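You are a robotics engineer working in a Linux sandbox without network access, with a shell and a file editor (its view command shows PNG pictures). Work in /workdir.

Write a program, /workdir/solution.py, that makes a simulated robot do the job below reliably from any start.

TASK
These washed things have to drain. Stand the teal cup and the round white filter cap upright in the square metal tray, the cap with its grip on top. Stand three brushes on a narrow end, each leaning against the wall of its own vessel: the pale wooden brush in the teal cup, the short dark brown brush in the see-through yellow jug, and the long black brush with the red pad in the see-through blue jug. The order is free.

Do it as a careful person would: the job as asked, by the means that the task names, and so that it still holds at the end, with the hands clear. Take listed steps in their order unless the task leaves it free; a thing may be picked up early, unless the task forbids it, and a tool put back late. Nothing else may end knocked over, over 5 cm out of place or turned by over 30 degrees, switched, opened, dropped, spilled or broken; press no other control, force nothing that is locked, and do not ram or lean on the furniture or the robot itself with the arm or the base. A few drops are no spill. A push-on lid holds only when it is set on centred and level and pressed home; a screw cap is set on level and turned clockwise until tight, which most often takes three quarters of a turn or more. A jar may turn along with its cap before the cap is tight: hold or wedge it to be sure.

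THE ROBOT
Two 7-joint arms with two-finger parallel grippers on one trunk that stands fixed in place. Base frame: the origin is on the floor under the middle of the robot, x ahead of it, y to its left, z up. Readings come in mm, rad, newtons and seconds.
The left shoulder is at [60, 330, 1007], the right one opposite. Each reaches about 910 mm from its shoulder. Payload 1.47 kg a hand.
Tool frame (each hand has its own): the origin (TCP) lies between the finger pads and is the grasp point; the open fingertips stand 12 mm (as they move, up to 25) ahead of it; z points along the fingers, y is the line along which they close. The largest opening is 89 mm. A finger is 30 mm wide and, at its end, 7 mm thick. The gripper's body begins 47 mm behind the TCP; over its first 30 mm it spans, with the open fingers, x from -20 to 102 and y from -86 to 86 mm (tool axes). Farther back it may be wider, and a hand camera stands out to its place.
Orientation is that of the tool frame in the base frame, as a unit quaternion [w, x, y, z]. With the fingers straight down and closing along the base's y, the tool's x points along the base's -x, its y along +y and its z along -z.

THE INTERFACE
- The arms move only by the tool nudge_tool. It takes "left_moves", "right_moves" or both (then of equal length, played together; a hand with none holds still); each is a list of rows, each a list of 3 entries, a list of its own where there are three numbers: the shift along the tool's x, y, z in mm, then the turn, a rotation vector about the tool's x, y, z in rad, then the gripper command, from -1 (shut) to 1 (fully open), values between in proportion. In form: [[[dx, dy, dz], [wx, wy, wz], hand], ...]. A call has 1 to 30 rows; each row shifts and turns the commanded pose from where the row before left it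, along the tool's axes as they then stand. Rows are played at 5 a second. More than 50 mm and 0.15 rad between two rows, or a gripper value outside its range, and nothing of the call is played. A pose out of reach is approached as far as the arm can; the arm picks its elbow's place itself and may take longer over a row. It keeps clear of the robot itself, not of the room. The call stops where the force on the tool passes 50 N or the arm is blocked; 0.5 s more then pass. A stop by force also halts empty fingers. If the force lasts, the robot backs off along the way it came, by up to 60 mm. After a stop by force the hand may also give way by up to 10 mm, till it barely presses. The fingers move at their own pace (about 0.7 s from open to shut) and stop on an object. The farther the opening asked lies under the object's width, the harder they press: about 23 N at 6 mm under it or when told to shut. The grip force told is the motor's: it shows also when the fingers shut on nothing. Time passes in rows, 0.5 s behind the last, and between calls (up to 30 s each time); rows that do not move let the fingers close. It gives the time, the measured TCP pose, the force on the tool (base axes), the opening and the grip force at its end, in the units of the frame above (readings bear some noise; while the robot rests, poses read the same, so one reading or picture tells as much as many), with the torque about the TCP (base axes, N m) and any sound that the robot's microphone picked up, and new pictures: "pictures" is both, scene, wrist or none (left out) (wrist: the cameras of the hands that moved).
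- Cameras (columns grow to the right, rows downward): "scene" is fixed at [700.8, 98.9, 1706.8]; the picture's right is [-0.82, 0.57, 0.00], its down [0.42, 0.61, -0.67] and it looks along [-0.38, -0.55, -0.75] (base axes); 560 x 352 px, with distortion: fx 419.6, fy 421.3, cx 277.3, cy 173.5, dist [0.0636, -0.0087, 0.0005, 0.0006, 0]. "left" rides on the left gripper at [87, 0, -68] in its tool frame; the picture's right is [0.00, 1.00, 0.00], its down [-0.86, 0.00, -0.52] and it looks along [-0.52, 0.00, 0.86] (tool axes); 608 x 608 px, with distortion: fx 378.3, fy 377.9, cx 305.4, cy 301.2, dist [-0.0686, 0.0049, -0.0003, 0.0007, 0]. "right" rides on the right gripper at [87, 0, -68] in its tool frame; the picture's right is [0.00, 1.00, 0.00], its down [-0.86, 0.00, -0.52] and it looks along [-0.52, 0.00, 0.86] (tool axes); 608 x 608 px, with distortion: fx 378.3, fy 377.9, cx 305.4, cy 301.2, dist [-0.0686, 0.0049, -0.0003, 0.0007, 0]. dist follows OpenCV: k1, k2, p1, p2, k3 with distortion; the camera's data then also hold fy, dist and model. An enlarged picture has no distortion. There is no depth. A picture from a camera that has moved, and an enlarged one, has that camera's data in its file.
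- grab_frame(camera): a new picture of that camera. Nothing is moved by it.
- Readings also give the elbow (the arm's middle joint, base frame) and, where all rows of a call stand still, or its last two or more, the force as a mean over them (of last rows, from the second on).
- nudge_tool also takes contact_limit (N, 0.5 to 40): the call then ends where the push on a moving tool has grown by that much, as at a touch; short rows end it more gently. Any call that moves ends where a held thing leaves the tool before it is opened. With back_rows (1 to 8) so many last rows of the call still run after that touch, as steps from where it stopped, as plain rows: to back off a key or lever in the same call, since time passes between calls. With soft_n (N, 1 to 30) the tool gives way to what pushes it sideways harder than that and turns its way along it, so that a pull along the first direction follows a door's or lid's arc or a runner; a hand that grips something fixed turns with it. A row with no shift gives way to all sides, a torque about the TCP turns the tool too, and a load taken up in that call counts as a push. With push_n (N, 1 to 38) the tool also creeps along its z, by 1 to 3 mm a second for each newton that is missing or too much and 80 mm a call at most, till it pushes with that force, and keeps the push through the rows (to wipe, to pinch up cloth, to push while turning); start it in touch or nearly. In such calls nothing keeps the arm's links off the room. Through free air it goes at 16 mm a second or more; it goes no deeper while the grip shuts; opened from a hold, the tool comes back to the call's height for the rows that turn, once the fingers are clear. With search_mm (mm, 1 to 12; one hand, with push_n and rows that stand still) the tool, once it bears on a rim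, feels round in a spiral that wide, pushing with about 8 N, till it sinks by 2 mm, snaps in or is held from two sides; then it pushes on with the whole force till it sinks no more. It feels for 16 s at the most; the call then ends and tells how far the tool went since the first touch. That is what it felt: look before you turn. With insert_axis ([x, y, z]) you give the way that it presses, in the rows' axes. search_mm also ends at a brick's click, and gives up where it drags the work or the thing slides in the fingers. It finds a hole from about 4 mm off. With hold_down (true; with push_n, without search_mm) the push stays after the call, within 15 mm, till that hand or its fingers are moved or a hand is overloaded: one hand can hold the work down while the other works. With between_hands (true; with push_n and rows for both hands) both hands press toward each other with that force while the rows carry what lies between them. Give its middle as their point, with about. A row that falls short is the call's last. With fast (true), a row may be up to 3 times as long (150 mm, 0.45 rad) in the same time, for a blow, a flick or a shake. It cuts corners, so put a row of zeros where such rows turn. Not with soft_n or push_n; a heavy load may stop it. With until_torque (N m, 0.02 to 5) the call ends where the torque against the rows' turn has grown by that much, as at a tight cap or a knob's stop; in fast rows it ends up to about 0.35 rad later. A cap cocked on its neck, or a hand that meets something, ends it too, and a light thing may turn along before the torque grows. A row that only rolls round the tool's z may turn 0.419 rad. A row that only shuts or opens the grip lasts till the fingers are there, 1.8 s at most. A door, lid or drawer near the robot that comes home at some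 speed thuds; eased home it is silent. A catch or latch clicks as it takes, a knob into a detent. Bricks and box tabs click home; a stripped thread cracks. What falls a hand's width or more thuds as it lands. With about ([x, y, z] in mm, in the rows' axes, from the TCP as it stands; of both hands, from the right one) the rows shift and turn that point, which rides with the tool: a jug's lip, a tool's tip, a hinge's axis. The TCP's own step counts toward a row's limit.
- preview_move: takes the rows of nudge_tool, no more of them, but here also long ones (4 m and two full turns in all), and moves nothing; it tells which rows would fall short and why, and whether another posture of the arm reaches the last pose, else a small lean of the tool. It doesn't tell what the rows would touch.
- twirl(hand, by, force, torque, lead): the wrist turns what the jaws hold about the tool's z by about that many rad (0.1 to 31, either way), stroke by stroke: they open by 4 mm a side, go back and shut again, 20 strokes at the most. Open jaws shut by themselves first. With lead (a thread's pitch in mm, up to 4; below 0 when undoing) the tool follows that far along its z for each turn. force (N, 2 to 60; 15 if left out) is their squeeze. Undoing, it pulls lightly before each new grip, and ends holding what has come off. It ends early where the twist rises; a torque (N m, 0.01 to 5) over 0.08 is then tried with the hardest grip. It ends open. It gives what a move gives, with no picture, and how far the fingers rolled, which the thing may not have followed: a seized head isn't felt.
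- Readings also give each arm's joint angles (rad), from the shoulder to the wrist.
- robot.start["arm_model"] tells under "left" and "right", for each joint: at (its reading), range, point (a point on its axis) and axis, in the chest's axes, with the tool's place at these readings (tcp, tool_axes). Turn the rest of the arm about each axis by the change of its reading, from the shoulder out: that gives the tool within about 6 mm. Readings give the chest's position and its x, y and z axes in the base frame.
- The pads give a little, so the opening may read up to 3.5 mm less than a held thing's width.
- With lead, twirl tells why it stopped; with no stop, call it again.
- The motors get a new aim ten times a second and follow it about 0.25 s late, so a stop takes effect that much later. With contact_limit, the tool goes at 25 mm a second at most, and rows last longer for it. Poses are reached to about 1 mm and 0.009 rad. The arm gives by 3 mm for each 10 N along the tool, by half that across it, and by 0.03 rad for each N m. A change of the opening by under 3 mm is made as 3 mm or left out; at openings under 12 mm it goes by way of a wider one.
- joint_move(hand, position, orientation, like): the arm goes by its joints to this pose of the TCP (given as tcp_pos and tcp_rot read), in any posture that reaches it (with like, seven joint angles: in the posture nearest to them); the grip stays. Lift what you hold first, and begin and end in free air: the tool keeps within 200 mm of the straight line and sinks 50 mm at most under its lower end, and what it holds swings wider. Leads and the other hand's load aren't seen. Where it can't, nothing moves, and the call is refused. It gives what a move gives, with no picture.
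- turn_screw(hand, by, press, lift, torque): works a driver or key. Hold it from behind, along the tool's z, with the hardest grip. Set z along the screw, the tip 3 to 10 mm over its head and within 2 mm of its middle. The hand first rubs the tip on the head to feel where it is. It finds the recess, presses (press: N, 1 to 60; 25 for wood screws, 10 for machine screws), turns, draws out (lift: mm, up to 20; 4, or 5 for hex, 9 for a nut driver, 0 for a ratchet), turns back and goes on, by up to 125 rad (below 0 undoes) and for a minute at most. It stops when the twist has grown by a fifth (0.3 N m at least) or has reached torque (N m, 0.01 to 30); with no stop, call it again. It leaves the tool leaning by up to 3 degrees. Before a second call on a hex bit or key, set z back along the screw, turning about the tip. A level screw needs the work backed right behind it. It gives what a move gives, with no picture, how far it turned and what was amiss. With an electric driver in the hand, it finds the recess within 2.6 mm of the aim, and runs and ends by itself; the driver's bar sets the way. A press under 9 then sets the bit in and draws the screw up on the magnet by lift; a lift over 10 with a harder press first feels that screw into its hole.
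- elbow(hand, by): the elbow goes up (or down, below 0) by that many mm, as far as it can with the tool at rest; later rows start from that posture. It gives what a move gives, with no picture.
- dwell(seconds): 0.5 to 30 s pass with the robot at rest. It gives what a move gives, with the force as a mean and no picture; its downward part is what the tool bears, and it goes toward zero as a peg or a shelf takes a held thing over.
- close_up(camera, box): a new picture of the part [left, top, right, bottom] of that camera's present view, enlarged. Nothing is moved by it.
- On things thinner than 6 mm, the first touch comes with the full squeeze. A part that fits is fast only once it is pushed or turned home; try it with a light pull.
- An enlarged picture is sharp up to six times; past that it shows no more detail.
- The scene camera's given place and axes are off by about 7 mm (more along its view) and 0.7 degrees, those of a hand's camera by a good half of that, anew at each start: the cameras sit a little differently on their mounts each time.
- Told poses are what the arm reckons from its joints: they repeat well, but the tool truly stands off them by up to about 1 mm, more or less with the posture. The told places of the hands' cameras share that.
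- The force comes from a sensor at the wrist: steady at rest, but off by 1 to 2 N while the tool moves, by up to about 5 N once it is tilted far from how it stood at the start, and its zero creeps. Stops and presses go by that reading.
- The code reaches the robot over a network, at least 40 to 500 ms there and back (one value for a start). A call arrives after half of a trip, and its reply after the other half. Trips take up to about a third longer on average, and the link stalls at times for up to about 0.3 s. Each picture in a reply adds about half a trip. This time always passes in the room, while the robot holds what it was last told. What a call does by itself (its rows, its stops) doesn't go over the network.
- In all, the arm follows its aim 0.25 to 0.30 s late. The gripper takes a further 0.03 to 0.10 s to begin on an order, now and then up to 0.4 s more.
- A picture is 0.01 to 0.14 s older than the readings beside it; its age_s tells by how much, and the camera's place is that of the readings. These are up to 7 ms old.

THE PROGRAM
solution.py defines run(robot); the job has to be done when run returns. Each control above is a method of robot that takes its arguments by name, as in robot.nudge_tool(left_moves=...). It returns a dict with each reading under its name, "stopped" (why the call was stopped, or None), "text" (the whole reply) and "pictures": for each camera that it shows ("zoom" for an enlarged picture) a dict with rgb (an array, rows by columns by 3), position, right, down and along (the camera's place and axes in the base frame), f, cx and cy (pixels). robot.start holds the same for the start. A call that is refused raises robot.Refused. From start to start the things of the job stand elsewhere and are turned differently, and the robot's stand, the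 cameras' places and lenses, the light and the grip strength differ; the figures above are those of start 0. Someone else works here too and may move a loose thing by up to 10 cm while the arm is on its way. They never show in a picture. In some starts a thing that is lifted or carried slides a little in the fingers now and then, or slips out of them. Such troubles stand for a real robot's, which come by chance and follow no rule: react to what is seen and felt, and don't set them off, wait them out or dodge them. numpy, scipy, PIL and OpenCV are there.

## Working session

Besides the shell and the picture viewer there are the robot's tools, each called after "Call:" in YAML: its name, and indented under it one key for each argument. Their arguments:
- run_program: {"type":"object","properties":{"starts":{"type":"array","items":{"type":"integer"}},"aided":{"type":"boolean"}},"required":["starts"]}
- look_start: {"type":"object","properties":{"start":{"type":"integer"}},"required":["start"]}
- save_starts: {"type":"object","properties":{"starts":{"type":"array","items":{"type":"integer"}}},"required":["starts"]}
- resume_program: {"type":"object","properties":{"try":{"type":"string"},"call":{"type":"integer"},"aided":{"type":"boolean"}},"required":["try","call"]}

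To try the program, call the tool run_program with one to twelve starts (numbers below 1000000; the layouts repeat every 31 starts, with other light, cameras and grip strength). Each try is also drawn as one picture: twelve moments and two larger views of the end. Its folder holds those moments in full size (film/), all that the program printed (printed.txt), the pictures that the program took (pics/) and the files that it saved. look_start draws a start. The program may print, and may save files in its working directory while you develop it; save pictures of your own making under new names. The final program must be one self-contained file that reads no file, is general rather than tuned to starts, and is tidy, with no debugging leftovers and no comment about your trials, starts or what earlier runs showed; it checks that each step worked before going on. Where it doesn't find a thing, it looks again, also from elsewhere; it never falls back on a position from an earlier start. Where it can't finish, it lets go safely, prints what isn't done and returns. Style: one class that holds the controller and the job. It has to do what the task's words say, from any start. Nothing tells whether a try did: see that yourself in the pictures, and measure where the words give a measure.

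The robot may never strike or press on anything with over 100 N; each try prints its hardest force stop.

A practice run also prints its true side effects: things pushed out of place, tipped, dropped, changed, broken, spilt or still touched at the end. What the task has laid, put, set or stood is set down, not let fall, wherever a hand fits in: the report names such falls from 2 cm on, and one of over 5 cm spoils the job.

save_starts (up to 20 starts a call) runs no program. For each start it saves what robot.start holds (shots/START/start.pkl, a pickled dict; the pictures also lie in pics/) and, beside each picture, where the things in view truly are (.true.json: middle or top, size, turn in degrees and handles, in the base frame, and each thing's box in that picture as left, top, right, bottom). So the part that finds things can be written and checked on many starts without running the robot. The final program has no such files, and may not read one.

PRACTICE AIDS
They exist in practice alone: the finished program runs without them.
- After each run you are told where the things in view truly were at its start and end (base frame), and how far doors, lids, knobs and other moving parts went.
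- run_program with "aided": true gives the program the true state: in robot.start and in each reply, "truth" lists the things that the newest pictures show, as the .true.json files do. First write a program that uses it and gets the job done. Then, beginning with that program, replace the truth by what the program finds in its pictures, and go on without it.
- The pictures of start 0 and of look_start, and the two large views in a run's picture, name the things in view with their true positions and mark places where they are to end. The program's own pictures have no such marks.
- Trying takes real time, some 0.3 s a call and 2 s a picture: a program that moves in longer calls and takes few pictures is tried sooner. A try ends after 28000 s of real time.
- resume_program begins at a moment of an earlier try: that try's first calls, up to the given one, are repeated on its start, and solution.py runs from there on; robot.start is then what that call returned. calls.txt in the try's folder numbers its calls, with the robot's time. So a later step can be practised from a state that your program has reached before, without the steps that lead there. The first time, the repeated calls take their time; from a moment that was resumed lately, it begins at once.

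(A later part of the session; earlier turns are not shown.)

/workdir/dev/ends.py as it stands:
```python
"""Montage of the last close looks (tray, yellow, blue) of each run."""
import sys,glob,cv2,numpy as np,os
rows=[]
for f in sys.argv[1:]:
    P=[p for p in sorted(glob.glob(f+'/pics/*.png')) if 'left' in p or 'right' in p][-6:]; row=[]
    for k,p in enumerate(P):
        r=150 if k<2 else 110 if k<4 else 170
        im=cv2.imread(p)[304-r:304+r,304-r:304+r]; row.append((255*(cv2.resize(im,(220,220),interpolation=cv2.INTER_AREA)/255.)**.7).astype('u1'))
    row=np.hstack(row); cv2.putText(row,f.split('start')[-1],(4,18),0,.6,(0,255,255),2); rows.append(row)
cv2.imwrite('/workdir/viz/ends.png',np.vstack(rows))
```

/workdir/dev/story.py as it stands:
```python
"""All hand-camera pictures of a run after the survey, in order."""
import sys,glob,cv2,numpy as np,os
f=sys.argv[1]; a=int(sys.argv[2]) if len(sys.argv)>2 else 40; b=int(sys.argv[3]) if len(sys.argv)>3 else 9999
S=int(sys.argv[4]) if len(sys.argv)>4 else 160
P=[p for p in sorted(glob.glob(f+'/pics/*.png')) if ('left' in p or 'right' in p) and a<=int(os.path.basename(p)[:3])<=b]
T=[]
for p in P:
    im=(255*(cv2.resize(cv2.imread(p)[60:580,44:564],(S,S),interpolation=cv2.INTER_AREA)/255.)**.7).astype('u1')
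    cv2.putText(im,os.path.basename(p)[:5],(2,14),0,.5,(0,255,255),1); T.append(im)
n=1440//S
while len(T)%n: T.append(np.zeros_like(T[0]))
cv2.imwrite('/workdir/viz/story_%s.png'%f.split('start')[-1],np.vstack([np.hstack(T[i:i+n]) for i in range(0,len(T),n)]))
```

View /workdir/viz/ends.png

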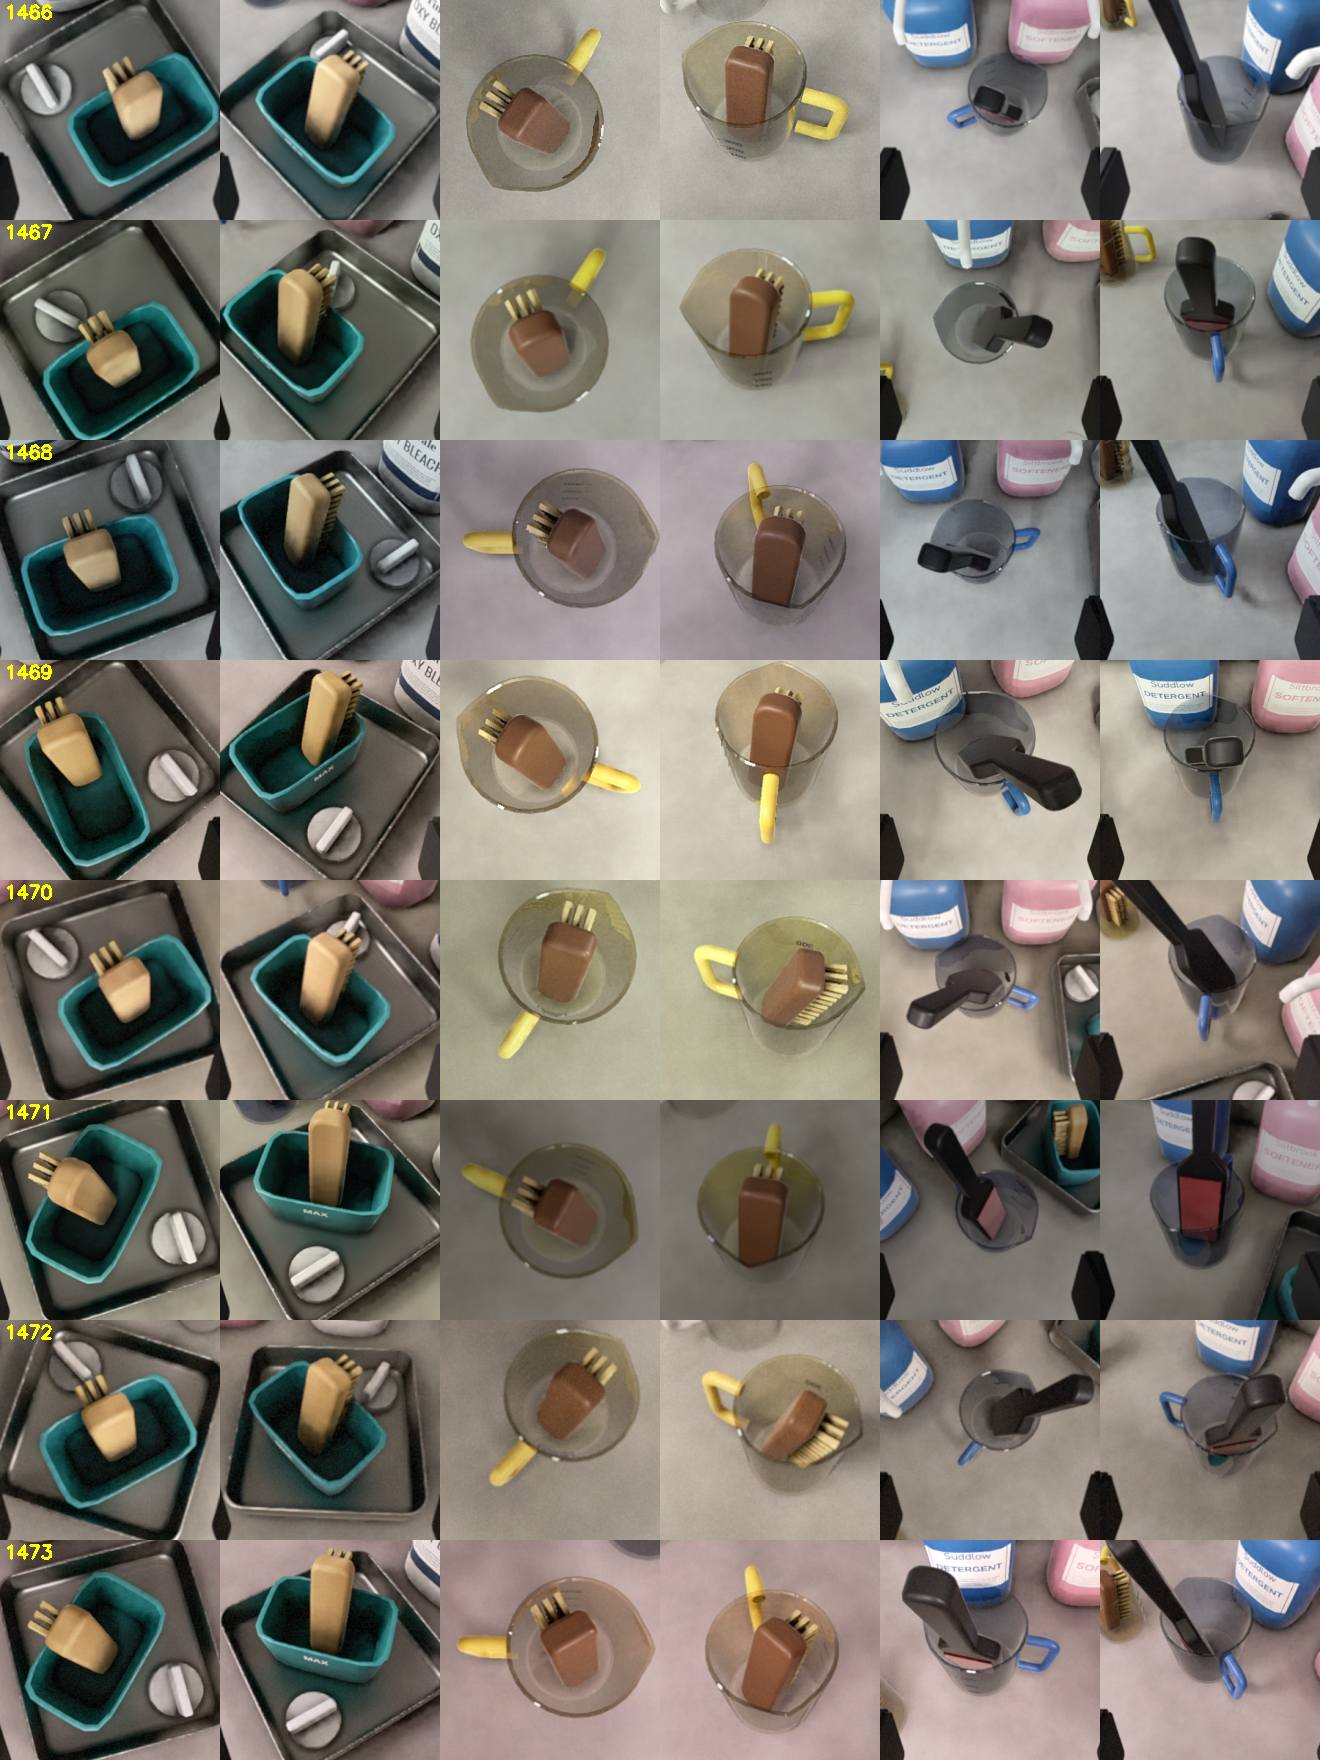

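View /workdir/viz/story_1468.png

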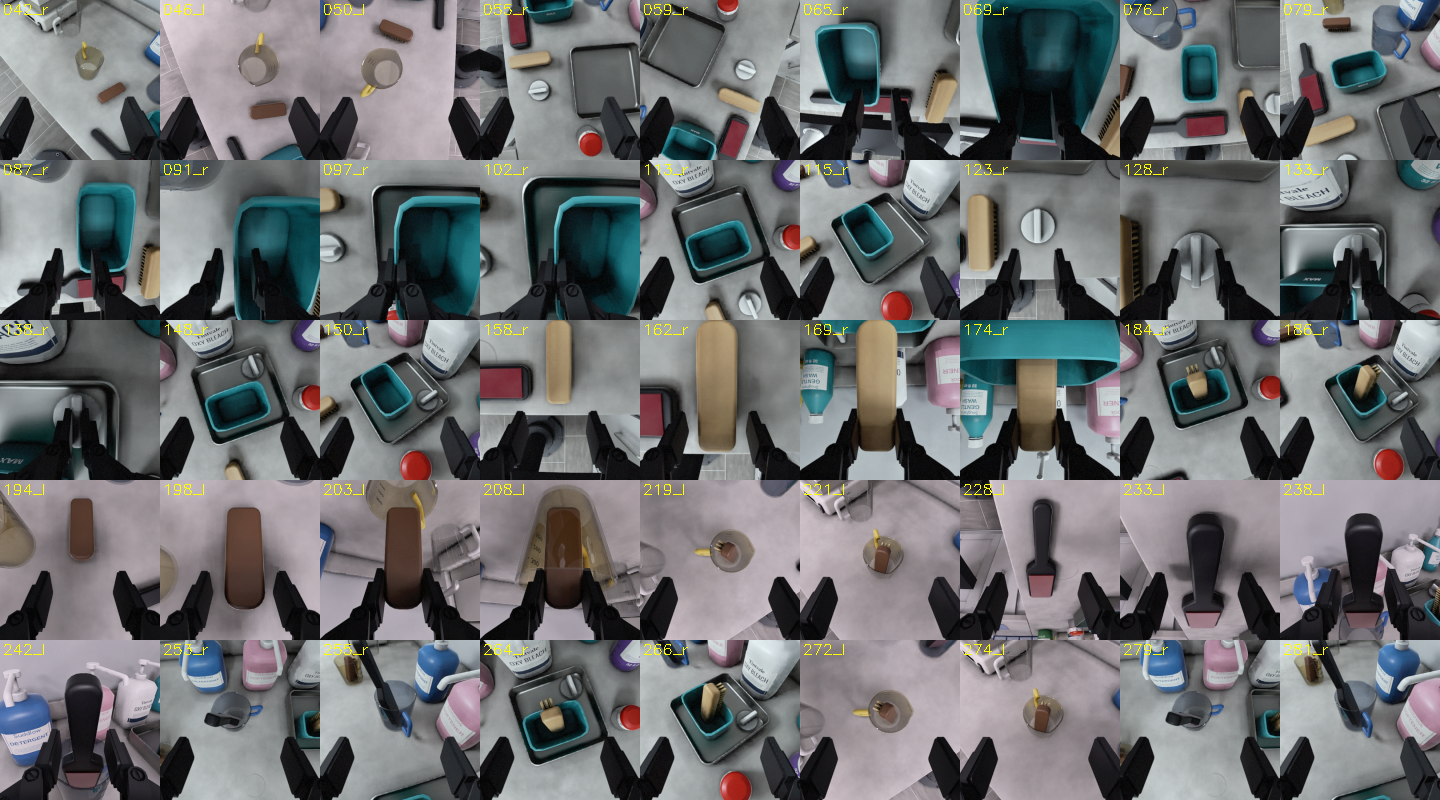

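View /workdir/viz/story_1469.png

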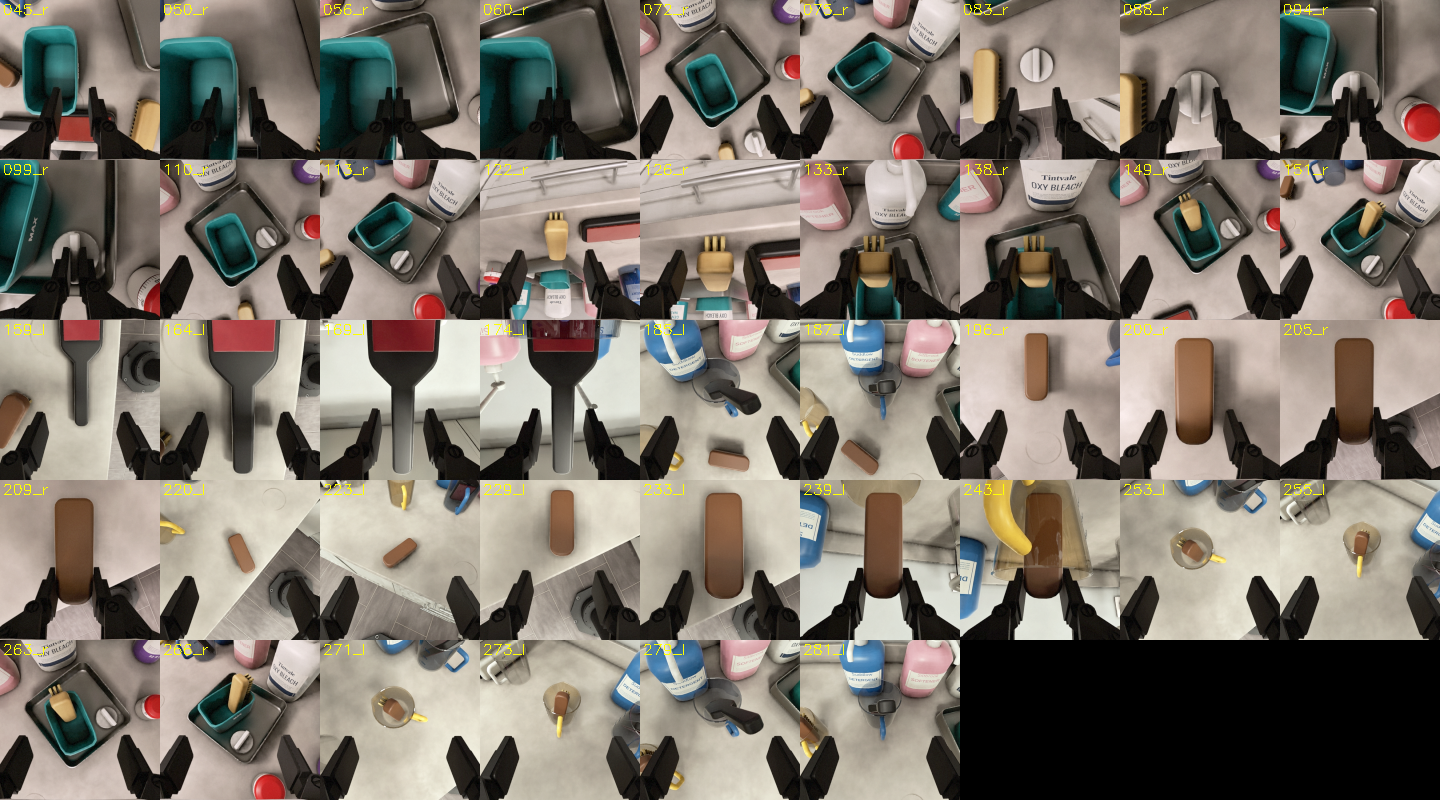

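Call:
run_program:
  starts: [1474,1475,1476,1477,1478,1479,1480]

```text
start 1474: the program ran to its end; ended at 459 s after 218 calls; force stops 0; side effects: none; picture: runs/046_start1474/film.png
truly, at the start (base frame, mm): clothes brush middle [548.0, -95.0, 903.0], turned 84.0 degrees; catch jug middle [801.0, -65.0, 950.0], turned -81.0 degrees; suede brush middle [680.0, 20.0, 914.0], turned -6.0 degrees; measuring jug middle [758.0, 137.0, 943.0], turned -75.0 degrees; steam water cup middle [641.0, -90.0, 926.0], turned -97.0 degrees; steel tray middle [754.0, -379.0, 915.0], turned 174.0 degrees; pump filter middle [522.0, -345.0, 912.0], turned 43.0 degrees; collar brush middle [561.0, -269.0, 914.0], turned -6.0 degrees
truly, at the end (base frame, mm): clothes brush middle [767.0, -51.0, 1018.0], turned -170.0 degrees; catch jug middle [801.0, -65.0, 950.0], turned -80.0 degrees; suede brush middle [764.0, 155.0, 945.0], turned 163.0 degrees; measuring jug middle [761.0, 139.0, 943.0], turned -77.0 degrees; steam water cup middle [728.0, -393.0, 930.0], turned -96.0 degrees; steel tray middle [754.0, -379.0, 915.0], turned 174.0 degrees; pump filter middle [815.0, -331.0, 916.0], turned -6.0 degrees; collar brush middle [744.0, -395.0, 959.0], turned 174.0 degrees
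truly, parts that move: detergent pump slides from 0 (shut) to 18 (open) mm: -0 at the start, -0 to -0 on the way, -0 at the end; softener pump slides from 0 (shut) to 18 (open) mm: -0 at the start, -0 to -0 on the way, -0 at the end; water distiller switch turns from -7 (shut) to 7 (open) degrees: -7 at the start, -7 to -7 on the way, -7 at the end; dial turns from 0 (shut) to 355 (open) degrees: 0 at the start, 0 to 0 on the way, 0 at the end; oxy bleach pump slides from 0 (shut) to 18 (open) mm: -0 at the start, -0 to -0 on the way, -0 at the end; water distiller head turns from 0 (shut) to 100 (open) degrees: -0 at the start, -0 to -0 on the way, -0 at the end; top rag chest drawer slides from 0 (shut) to 475 (open) mm: 0 at the start, 0 to 0 on the way, 0 at the end; second rag chest drawer slides from 0 (shut) to 475 (open) mm: 0 at the start, 0 to 0 on the way, 0 at the end

start 1475: the program ran to its end; ended at 472 s after 234 calls; force stops 0; side effects: none; picture: runs/046_start1475/film.png
truly, at the start (base frame, mm): clothes brush middle [391.0, 339.0, 914.0], turned 134.0 degrees; catch jug middle [532.0, 603.0, 961.0], turned 147.0 degrees; suede brush middle [371.0, 507.0, 924.0], turned 15.0 degrees; measuring jug middle [318.0, 676.0, 953.0], turned -18.0 degrees; steam water cup middle [478.0, 406.0, 936.0], turned 44.0 degrees; steel tray middle [690.0, 361.0, 926.0], turned 44.0 degrees; pump filter middle [533.0, 145.0, 922.0], turned 123.0 degrees; collar brush middle [573.0, 236.0, 924.0], turned 144.0 degrees
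truly, at the end (base frame, mm): clothes brush middle [539.0, 559.0, 1028.0], turned -106.0 degrees; catch jug middle [533.0, 602.0, 961.0], turned 145.0 degrees; suede brush middle [295.0, 686.0, 955.0], turned -34.0 degrees; measuring jug middle [318.0, 676.0, 953.0], turned -18.0 degrees; steam water cup middle [675.0, 361.0, 940.0], turned -92.0 degrees; steel tray middle [690.0, 361.0, 926.0], turned 44.0 degrees; pump filter middle [758.0, 350.0, 926.0], turned 165.0 degrees; collar brush middle [691.0, 359.0, 970.0], turned -2.0 degrees; label printer tape lid middle [482.0, -516.0, 1007.0], turned to -0.0 degrees (shut 0.0, open 100.0); label printer word dial middle [454.0, -413.0, 937.0], turned to 0.0 degrees (shut 0.0, open 180.0); label printer print button middle [404.0, -544.0, 981.0], slid to -0.0 (shut 0.0, open 2.0); label printer middle [449.0, -543.0, 953.0], turned -136.0 degrees
truly, parts that move: dial turns from 0 (shut) to 355 (open) degrees: 0 at the start, 0 to 0 on the way, 0 at the end; softener pump slides from 0 (shut) to 18 (open) mm: -0 at the start, -0 to -0 on the way, -0 at the end; oxy bleach pump slides from 0 (shut) to 18 (open) mm: -0 at the start, -0 to -0 on the way, -0 at the end; detergent pump slides from 0 (shut) to 18 (open) mm: -0 at the start, -0 to -0 on the way, -0 at the end; water distiller switch turns from -7 (shut) to 7 (open) degrees: -7 at the start, -7 to -7 on the way, -7 at the end; water distiller head turns from 0 (shut) to 100 (open) degrees: -0 at the start, -0 to -0 on the way, -0 at the end; top rag chest drawer slides from 0 (shut) to 475 (open) mm: 0 at the start, 0 to 0 on the way, 0 at the end; second rag chest drawer slides from 0 (shut) to 475 (open) mm: 0 at the start, 0 to 0 on the way, 0 at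 the end

start 1476: the program ran to its end; ended at 434 s after 215 calls; force stops 0; side effects: none; picture: runs/046_start1476/film.png
truly, at the start (base frame, mm): clothes brush middle [508.0, -78.0, 915.0], turned 86.0 degrees; catch jug middle [769.0, -5.0, 962.0], turned 71.0 degrees; suede brush middle [645.0, 51.0, 925.0], turned -54.0 degrees; measuring jug middle [751.0, 224.0, 954.0], turned 75.0 degrees; steam water cup middle [617.0, -98.0, 937.0], turned -4.0 degrees; steel tray middle [725.0, -286.0, 927.0], turned -4.0 degrees; pump filter middle [499.0, -317.0, 923.0], turned -4.0 degrees; collar brush middle [526.0, -252.0, 925.0], turned -4.0 degrees
truly, at the end (base frame, mm): clothes brush middle [731.0, -40.0, 1029.0], turned -155.0 degrees; catch jug middle [767.0, -8.0, 962.0], turned 67.0 degrees; suede brush middle [755.0, 208.0, 957.0], turned -161.0 degrees; measuring jug middle [752.0, 224.0, 954.0], turned 75.0 degrees; steam water cup middle [698.0, -298.0, 941.0], turned -80.0 degrees; steel tray middle [725.0, -286.0, 927.0], turned -4.0 degrees; pump filter middle [783.0, -249.0, 927.0], turned -3.0 degrees; collar brush middle [714.0, -294.0, 971.0], turned -167.0 degrees
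truly, parts that move: softener pump slides from 0 (shut) to 18 (open) mm: -0 at the start, -0 to -0 on the way, -0 at the end; top rag chest drawer slides from 0 (shut) to 475 (open) mm: 0 at the start, 0 to 0 on the way, 0 at the end; detergent pump slides from 0 (shut) to 18 (open) mm: -0 at the start, -0 to -0 on the way, -0 at the end; water distiller head turns from 0 (shut) to 100 (open) degrees: -0 at the start, -0 to -0 on the way, -0 at the end; water distiller switch turns from -7 (shut) to 7 (open) degrees: -7 at the start, -7 to -7 on the way, -7 at the end; dial turns from 0 (shut) to 355 (open) degrees: 0 at the start, 0 to 0 on the way, 0 at the end; oxy bleach pump slides from 0 (shut) to 18 (open) mm: -0 at the start, -0 to -0 on the way, -0 at the end; second rag chest drawer slides from 0 (shut) to 475 (open) mm: 0 at the start, 0 to 0 on the way, 0 at the end

start 1477: the program ran to its end; ended at 577 s after 265 calls; force stops 0; side effects: none; picture: runs/046_start1477/film.png
truly, at the start (base frame, mm): clothes brush middle [545.0, -30.0, 906.0], turned 84.0 degrees; catch jug middle [813.0, -38.0, 953.0], turned -3.0 degrees; suede brush middle [700.0, 15.0, 917.0], turned 93.0 degrees; measuring jug middle [798.0, 176.0, 946.0], turned -28.0 degrees; steam water cup middle [664.0, -118.0, 929.0], turned 84.0 degrees; steel tray middle [744.0, -322.0, 918.0], turned -91.0 degrees; pump filter middle [551.0, -326.0, 915.0], turned 79.0 degrees; collar brush middle [571.0, -243.0, 917.0], turned -3.0 degrees
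truly, at the end (base frame, mm): clothes brush middle [764.0, -42.0, 1021.0], turned -168.0 degrees; catch jug middle [813.0, -38.0, 953.0], turned -3.0 degrees; suede brush middle [790.0, 182.0, 948.0], turned -15.0 degrees; measuring jug middle [799.0, 176.0, 946.0], turned -29.0 degrees; steam water cup middle [714.0, -336.0, 933.0], turned 89.0 degrees; steel tray middle [744.0, -322.0, 918.0], turned -91.0 degrees; pump filter middle [801.0, -268.0, 919.0], turned -1.0 degrees; collar brush middle [698.0, -339.0, 962.0], turned 6.0 degrees; denim patch middle [260.0, -621.0, 897.0], its own corners [[189.0, -693.0, 897.0], [327.0, -690.0, 898.0], [329.0, -553.0, 897.0], [192.0, -555.0, 899.0]], 100% lying open
truly, parts that move: detergent pump slides from 0 (shut) to 18 (open) mm: -0 at the start, -0 to -0 on the way, -0 at the end; softener pump slides from 0 (shut) to 18 (open) mm: -0 at the start, -0 to -0 on the way, -0 at the end; water distiller switch turns from -7 (shut) to 7 (open) degrees: -7 at the start, -7 to -7 on the way, -7 at the end; water distiller head turns from 0 (shut) to 100 (open) degrees: -0 at the start, -0 to -0 on the way, -0 at the end; dial turns from 0 (shut) to 355 (open) degrees: 0 at the start, 0 to 0 on the way, 0 at the end; oxy bleach pump slides from 0 (shut) to 18 (open) mm: -0 at the start, -0 to -0 on the way, -0 at the end; top rag chest drawer slides from 0 (shut) to 475 (open) mm: 0 at the start, 0 to 0 on the way, 0 at the end; second rag chest drawer slides from 0 (shut) to 475 (open) mm: 0 at the start, 0 to 0 on the way, 0 at the end

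start 1478: the program ran to its end; ended at 544 s after 235 calls; force stops 0; side effects: none; picture: runs/046_start1478/film.png
truly, at the start (base frame, mm): clothes brush middle [516.0, 3.0, 906.0], turned 91.0 degrees; catch jug middle [754.0, 51.0, 953.0], turned -90.0 degrees; suede brush middle [612.0, 114.0, 916.0], turned 52.0 degrees; measuring jug middle [688.0, 348.0, 945.0], turned 55.0 degrees; steam water cup middle [639.0, -41.0, 928.0], turned -85.0 degrees; steel tray middle [735.0, -249.0, 918.0], turned -173.0 degrees; pump filter middle [520.0, -254.0, 914.0], turned -5.0 degrees; collar brush middle [550.0, -169.0, 916.0], turned 1.0 degrees
truly, at the end (base frame, mm): clothes brush middle [728.0, 54.0, 1020.0], turned -148.0 degrees; catch jug middle [754.0, 51.0, 953.0], turned -90.0 degrees; suede brush middle [682.0, 329.0, 948.0], turned 125.0 degrees; measuring jug middle [688.0, 348.0, 945.0], turned 55.0 degrees; steam water cup middle [706.0, -233.0, 932.0], turned -82.0 degrees; steel tray middle [735.0, -249.0, 918.0], turned -173.0 degrees; pump filter middle [800.0, -298.0, 918.0], turned 7.0 degrees; collar brush middle [722.0, -232.0, 962.0], turned -172.0 degrees; denim patch middle [272.0, -572.0, 897.0], its own corners [[207.0, -650.0, 896.0], [344.0, -635.0, 898.0], [334.0, -498.0, 897.0], [198.0, -512.0, 898.0]], 100% lying open; descaling vinegar bottle cap middle [561.0, -649.0, 1096.0], turned -149.0 degrees
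truly, parts that move: dial turns from 0 (shut) to 355 (open) degrees: 0 at the start, 0 to 0 on the way, 0 at the end; detergent pump slides from 0 (shut) to 18 (open) mm: -0 at the start, -0 to -0 on the way, -0 at the end; softener pump slides from 0 (shut) to 18 (open) mm: -0 at the start, -0 to -0 on the way, -0 at the end; water distiller switch turns from -7 (shut) to 7 (open) degrees: -7 at the start, -7 to -7 on the way, -7 at the end; water distiller head turns from 0 (shut) to 100 (open) degrees: -0 at the start, -0 to -0 on the way, -0 at the end; oxy bleach pump slides from 0 (shut) to 18 (open) mm: -0 at the start, -0 to -0 on the way, -0 at the end; top rag chest drawer slides from 0 (shut) to 475 (open) mm: 0 at the start, 0 to 0 on the way, 0 at the end; second rag chest drawer slides from 0 (shut) to 475 (open) mm: 0 at the start, 0 to 0 on the way, 0 at the end

start 1479: the program ran to its end; ended at 418 s after 218 calls; force stops 0; side effects: none; picture: runs/046_start1479/film.png
truly, at the start (base frame, mm): clothes brush middle [509.0, -90.0, 913.0], turned 88.0 degrees; catch jug middle [785.0, -20.0, 960.0], turned 125.0 degrees; suede brush middle [618.0, 46.0, 923.0], turned -49.0 degrees; measuring jug middle [697.0, 203.0, 952.0], turned -39.0 degrees; steam water cup middle [618.0, -106.0, 935.0], turned -2.0 degrees; steel tray middle [733.0, -290.0, 925.0], turned -2.0 degrees; pump filter middle [568.0, -352.0, 921.0], turned -139.0 degrees; collar brush middle [534.0, -264.0, 923.0], turned -2.0 degrees
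truly, at the end (base frame, mm): clothes brush middle [764.0, -46.0, 1027.0], turned -160.0 degrees; catch jug middle [785.0, -20.0, 960.0], turned 125.0 degrees; suede brush middle [689.0, 217.0, 954.0], turned -159.0 degrees; measuring jug middle [697.0, 203.0, 952.0], turned -39.0 degrees; steam water cup middle [707.0, -303.0, 939.0], turned -92.0 degrees; steel tray middle [733.0, -290.0, 925.0], turned -2.0 degrees; pump filter middle [792.0, -236.0, 925.0], turned 178.0 degrees; collar brush middle [724.0, -303.0, 968.0], turned 178.0 degrees
truly, parts that move: softener pump slides from 0 (shut) to 18 (open) mm: -0 at the start, -0 to -0 on the way, -0 at the end; detergent pump slides from 0 (shut) to 18 (open) mm: -0 at the start, -0 to -0 on the way, -0 at the end; top rag chest drawer slides from 0 (shut) to 475 (open) mm: 0 at the start, 0 to 0 on the way, 0 at the end; water distiller switch turns from -7 (shut) to 7 (open) degrees: -7 at the start, -7 to -7 on the way, -7 at the end; water distiller head turns from 0 (shut) to 100 (open) degrees: -0 at the start, -0 to -0 on the way, -0 at the end; dial turns from 0 (shut) to 355 (open) degrees: 0 at the start, 0 to 0 on the way, 0 at the end; oxy bleach pump slides from 0 (shut) to 18 (open) mm: -0 at the start, -0 to -0 on the way, -0 at the end; second rag chest drawer slides from 0 (shut) to 475 (open) mm: 0 at the start, 0 to 0 on the way, 0 at the end

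start 1480: the program ran to its end; ended at 595 s after 300 calls; force stops 0; side effects: none; picture: runs/046_start1480/film.png
truly, at the start (base frame, mm): clothes brush middle [523.0, -39.0, 914.0], turned 90.0 degrees; catch jug middle [782.0, 9.0, 961.0], turned 0.0 degrees; suede brush middle [643.0, 89.0, 924.0], turned 0.0 degrees; measuring jug middle [692.0, 281.0, 953.0], turned 14.0 degrees; steam water cup middle [634.0, -24.0, 936.0], turned -99.0 degrees; steel tray middle [728.0, -269.0, 926.0], turned 179.0 degrees; pump filter middle [563.0, -301.0, 922.0], turned 0.0 degrees; collar brush middle [553.0, -211.0, 924.0], turned 0.0 degrees
truly, at the end (base frame, mm): clothes brush middle [787.0, -6.0, 1029.0], turned -32.0 degrees; catch jug middle [782.0, 9.0, 961.0], turned 0.0 degrees; suede brush middle [676.0, 271.0, 955.0], turned 141.0 degrees; measuring jug middle [691.0, 280.0, 953.0], turned 14.0 degrees; steam water cup middle [703.0, -285.0, 940.0], turned -90.0 degrees; steel tray middle [728.0, -269.0, 926.0], turned 179.0 degrees; pump filter middle [787.0, -215.0, 926.0], turned 28.0 degrees; collar brush middle [720.0, -285.0, 969.0], turned 180.0 degrees; denim patch middle [265.0, -608.0, 905.0], its own corners [[199.0, -684.0, 904.0], [337.0, -672.0, 905.0], [330.0, -535.0, 905.0], [193.0, -546.0, 906.0]], 100% lying open
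truly, parts that move: detergent pump slides from 0 (shut) to 18 (open) mm: -0 at the start, -0 to -0 on the way, -0 at the end; water distiller head turns from 0 (shut) to 100 (open) degrees: -0 at the start, -0 to -0 on the way, -0 at the end; water distiller switch turns from -7 (shut) to 7 (open) degrees: -7 at the start, -7 to -7 on the way, -7 at the end; dial turns from 0 (shut) to 355 (open) degrees: 0 at the start, 0 to 0 on the way, 0 at the end; top left findings cabinet drawer slides from 0 (shut) to 125 (open) mm: 0 at the start, 0 to 0 on the way, 0 at the end; softener pump slides from 0 (shut) to 18 (open) mm: -0 at the start, -0 to -0 on the way, -0 at the end; oxy bleach pump slides from 0 (shut) to 18 (open) mm: -0 at the start, -0 to -0 on the way, -0 at the end; top rag chest drawer slides from 0 (shut) to 475 (open) mm: 0 at the start, 0 to 0 on the way, 0 at the end
```

```bash
cd /workdir; cat runs/046_start*/printed.txt; python dev/ends.py runs/046_start*; for s in 1475 1477 1478 1480; do python dev/story.py runs/046_start$s; done
```

```text
(no output)
```

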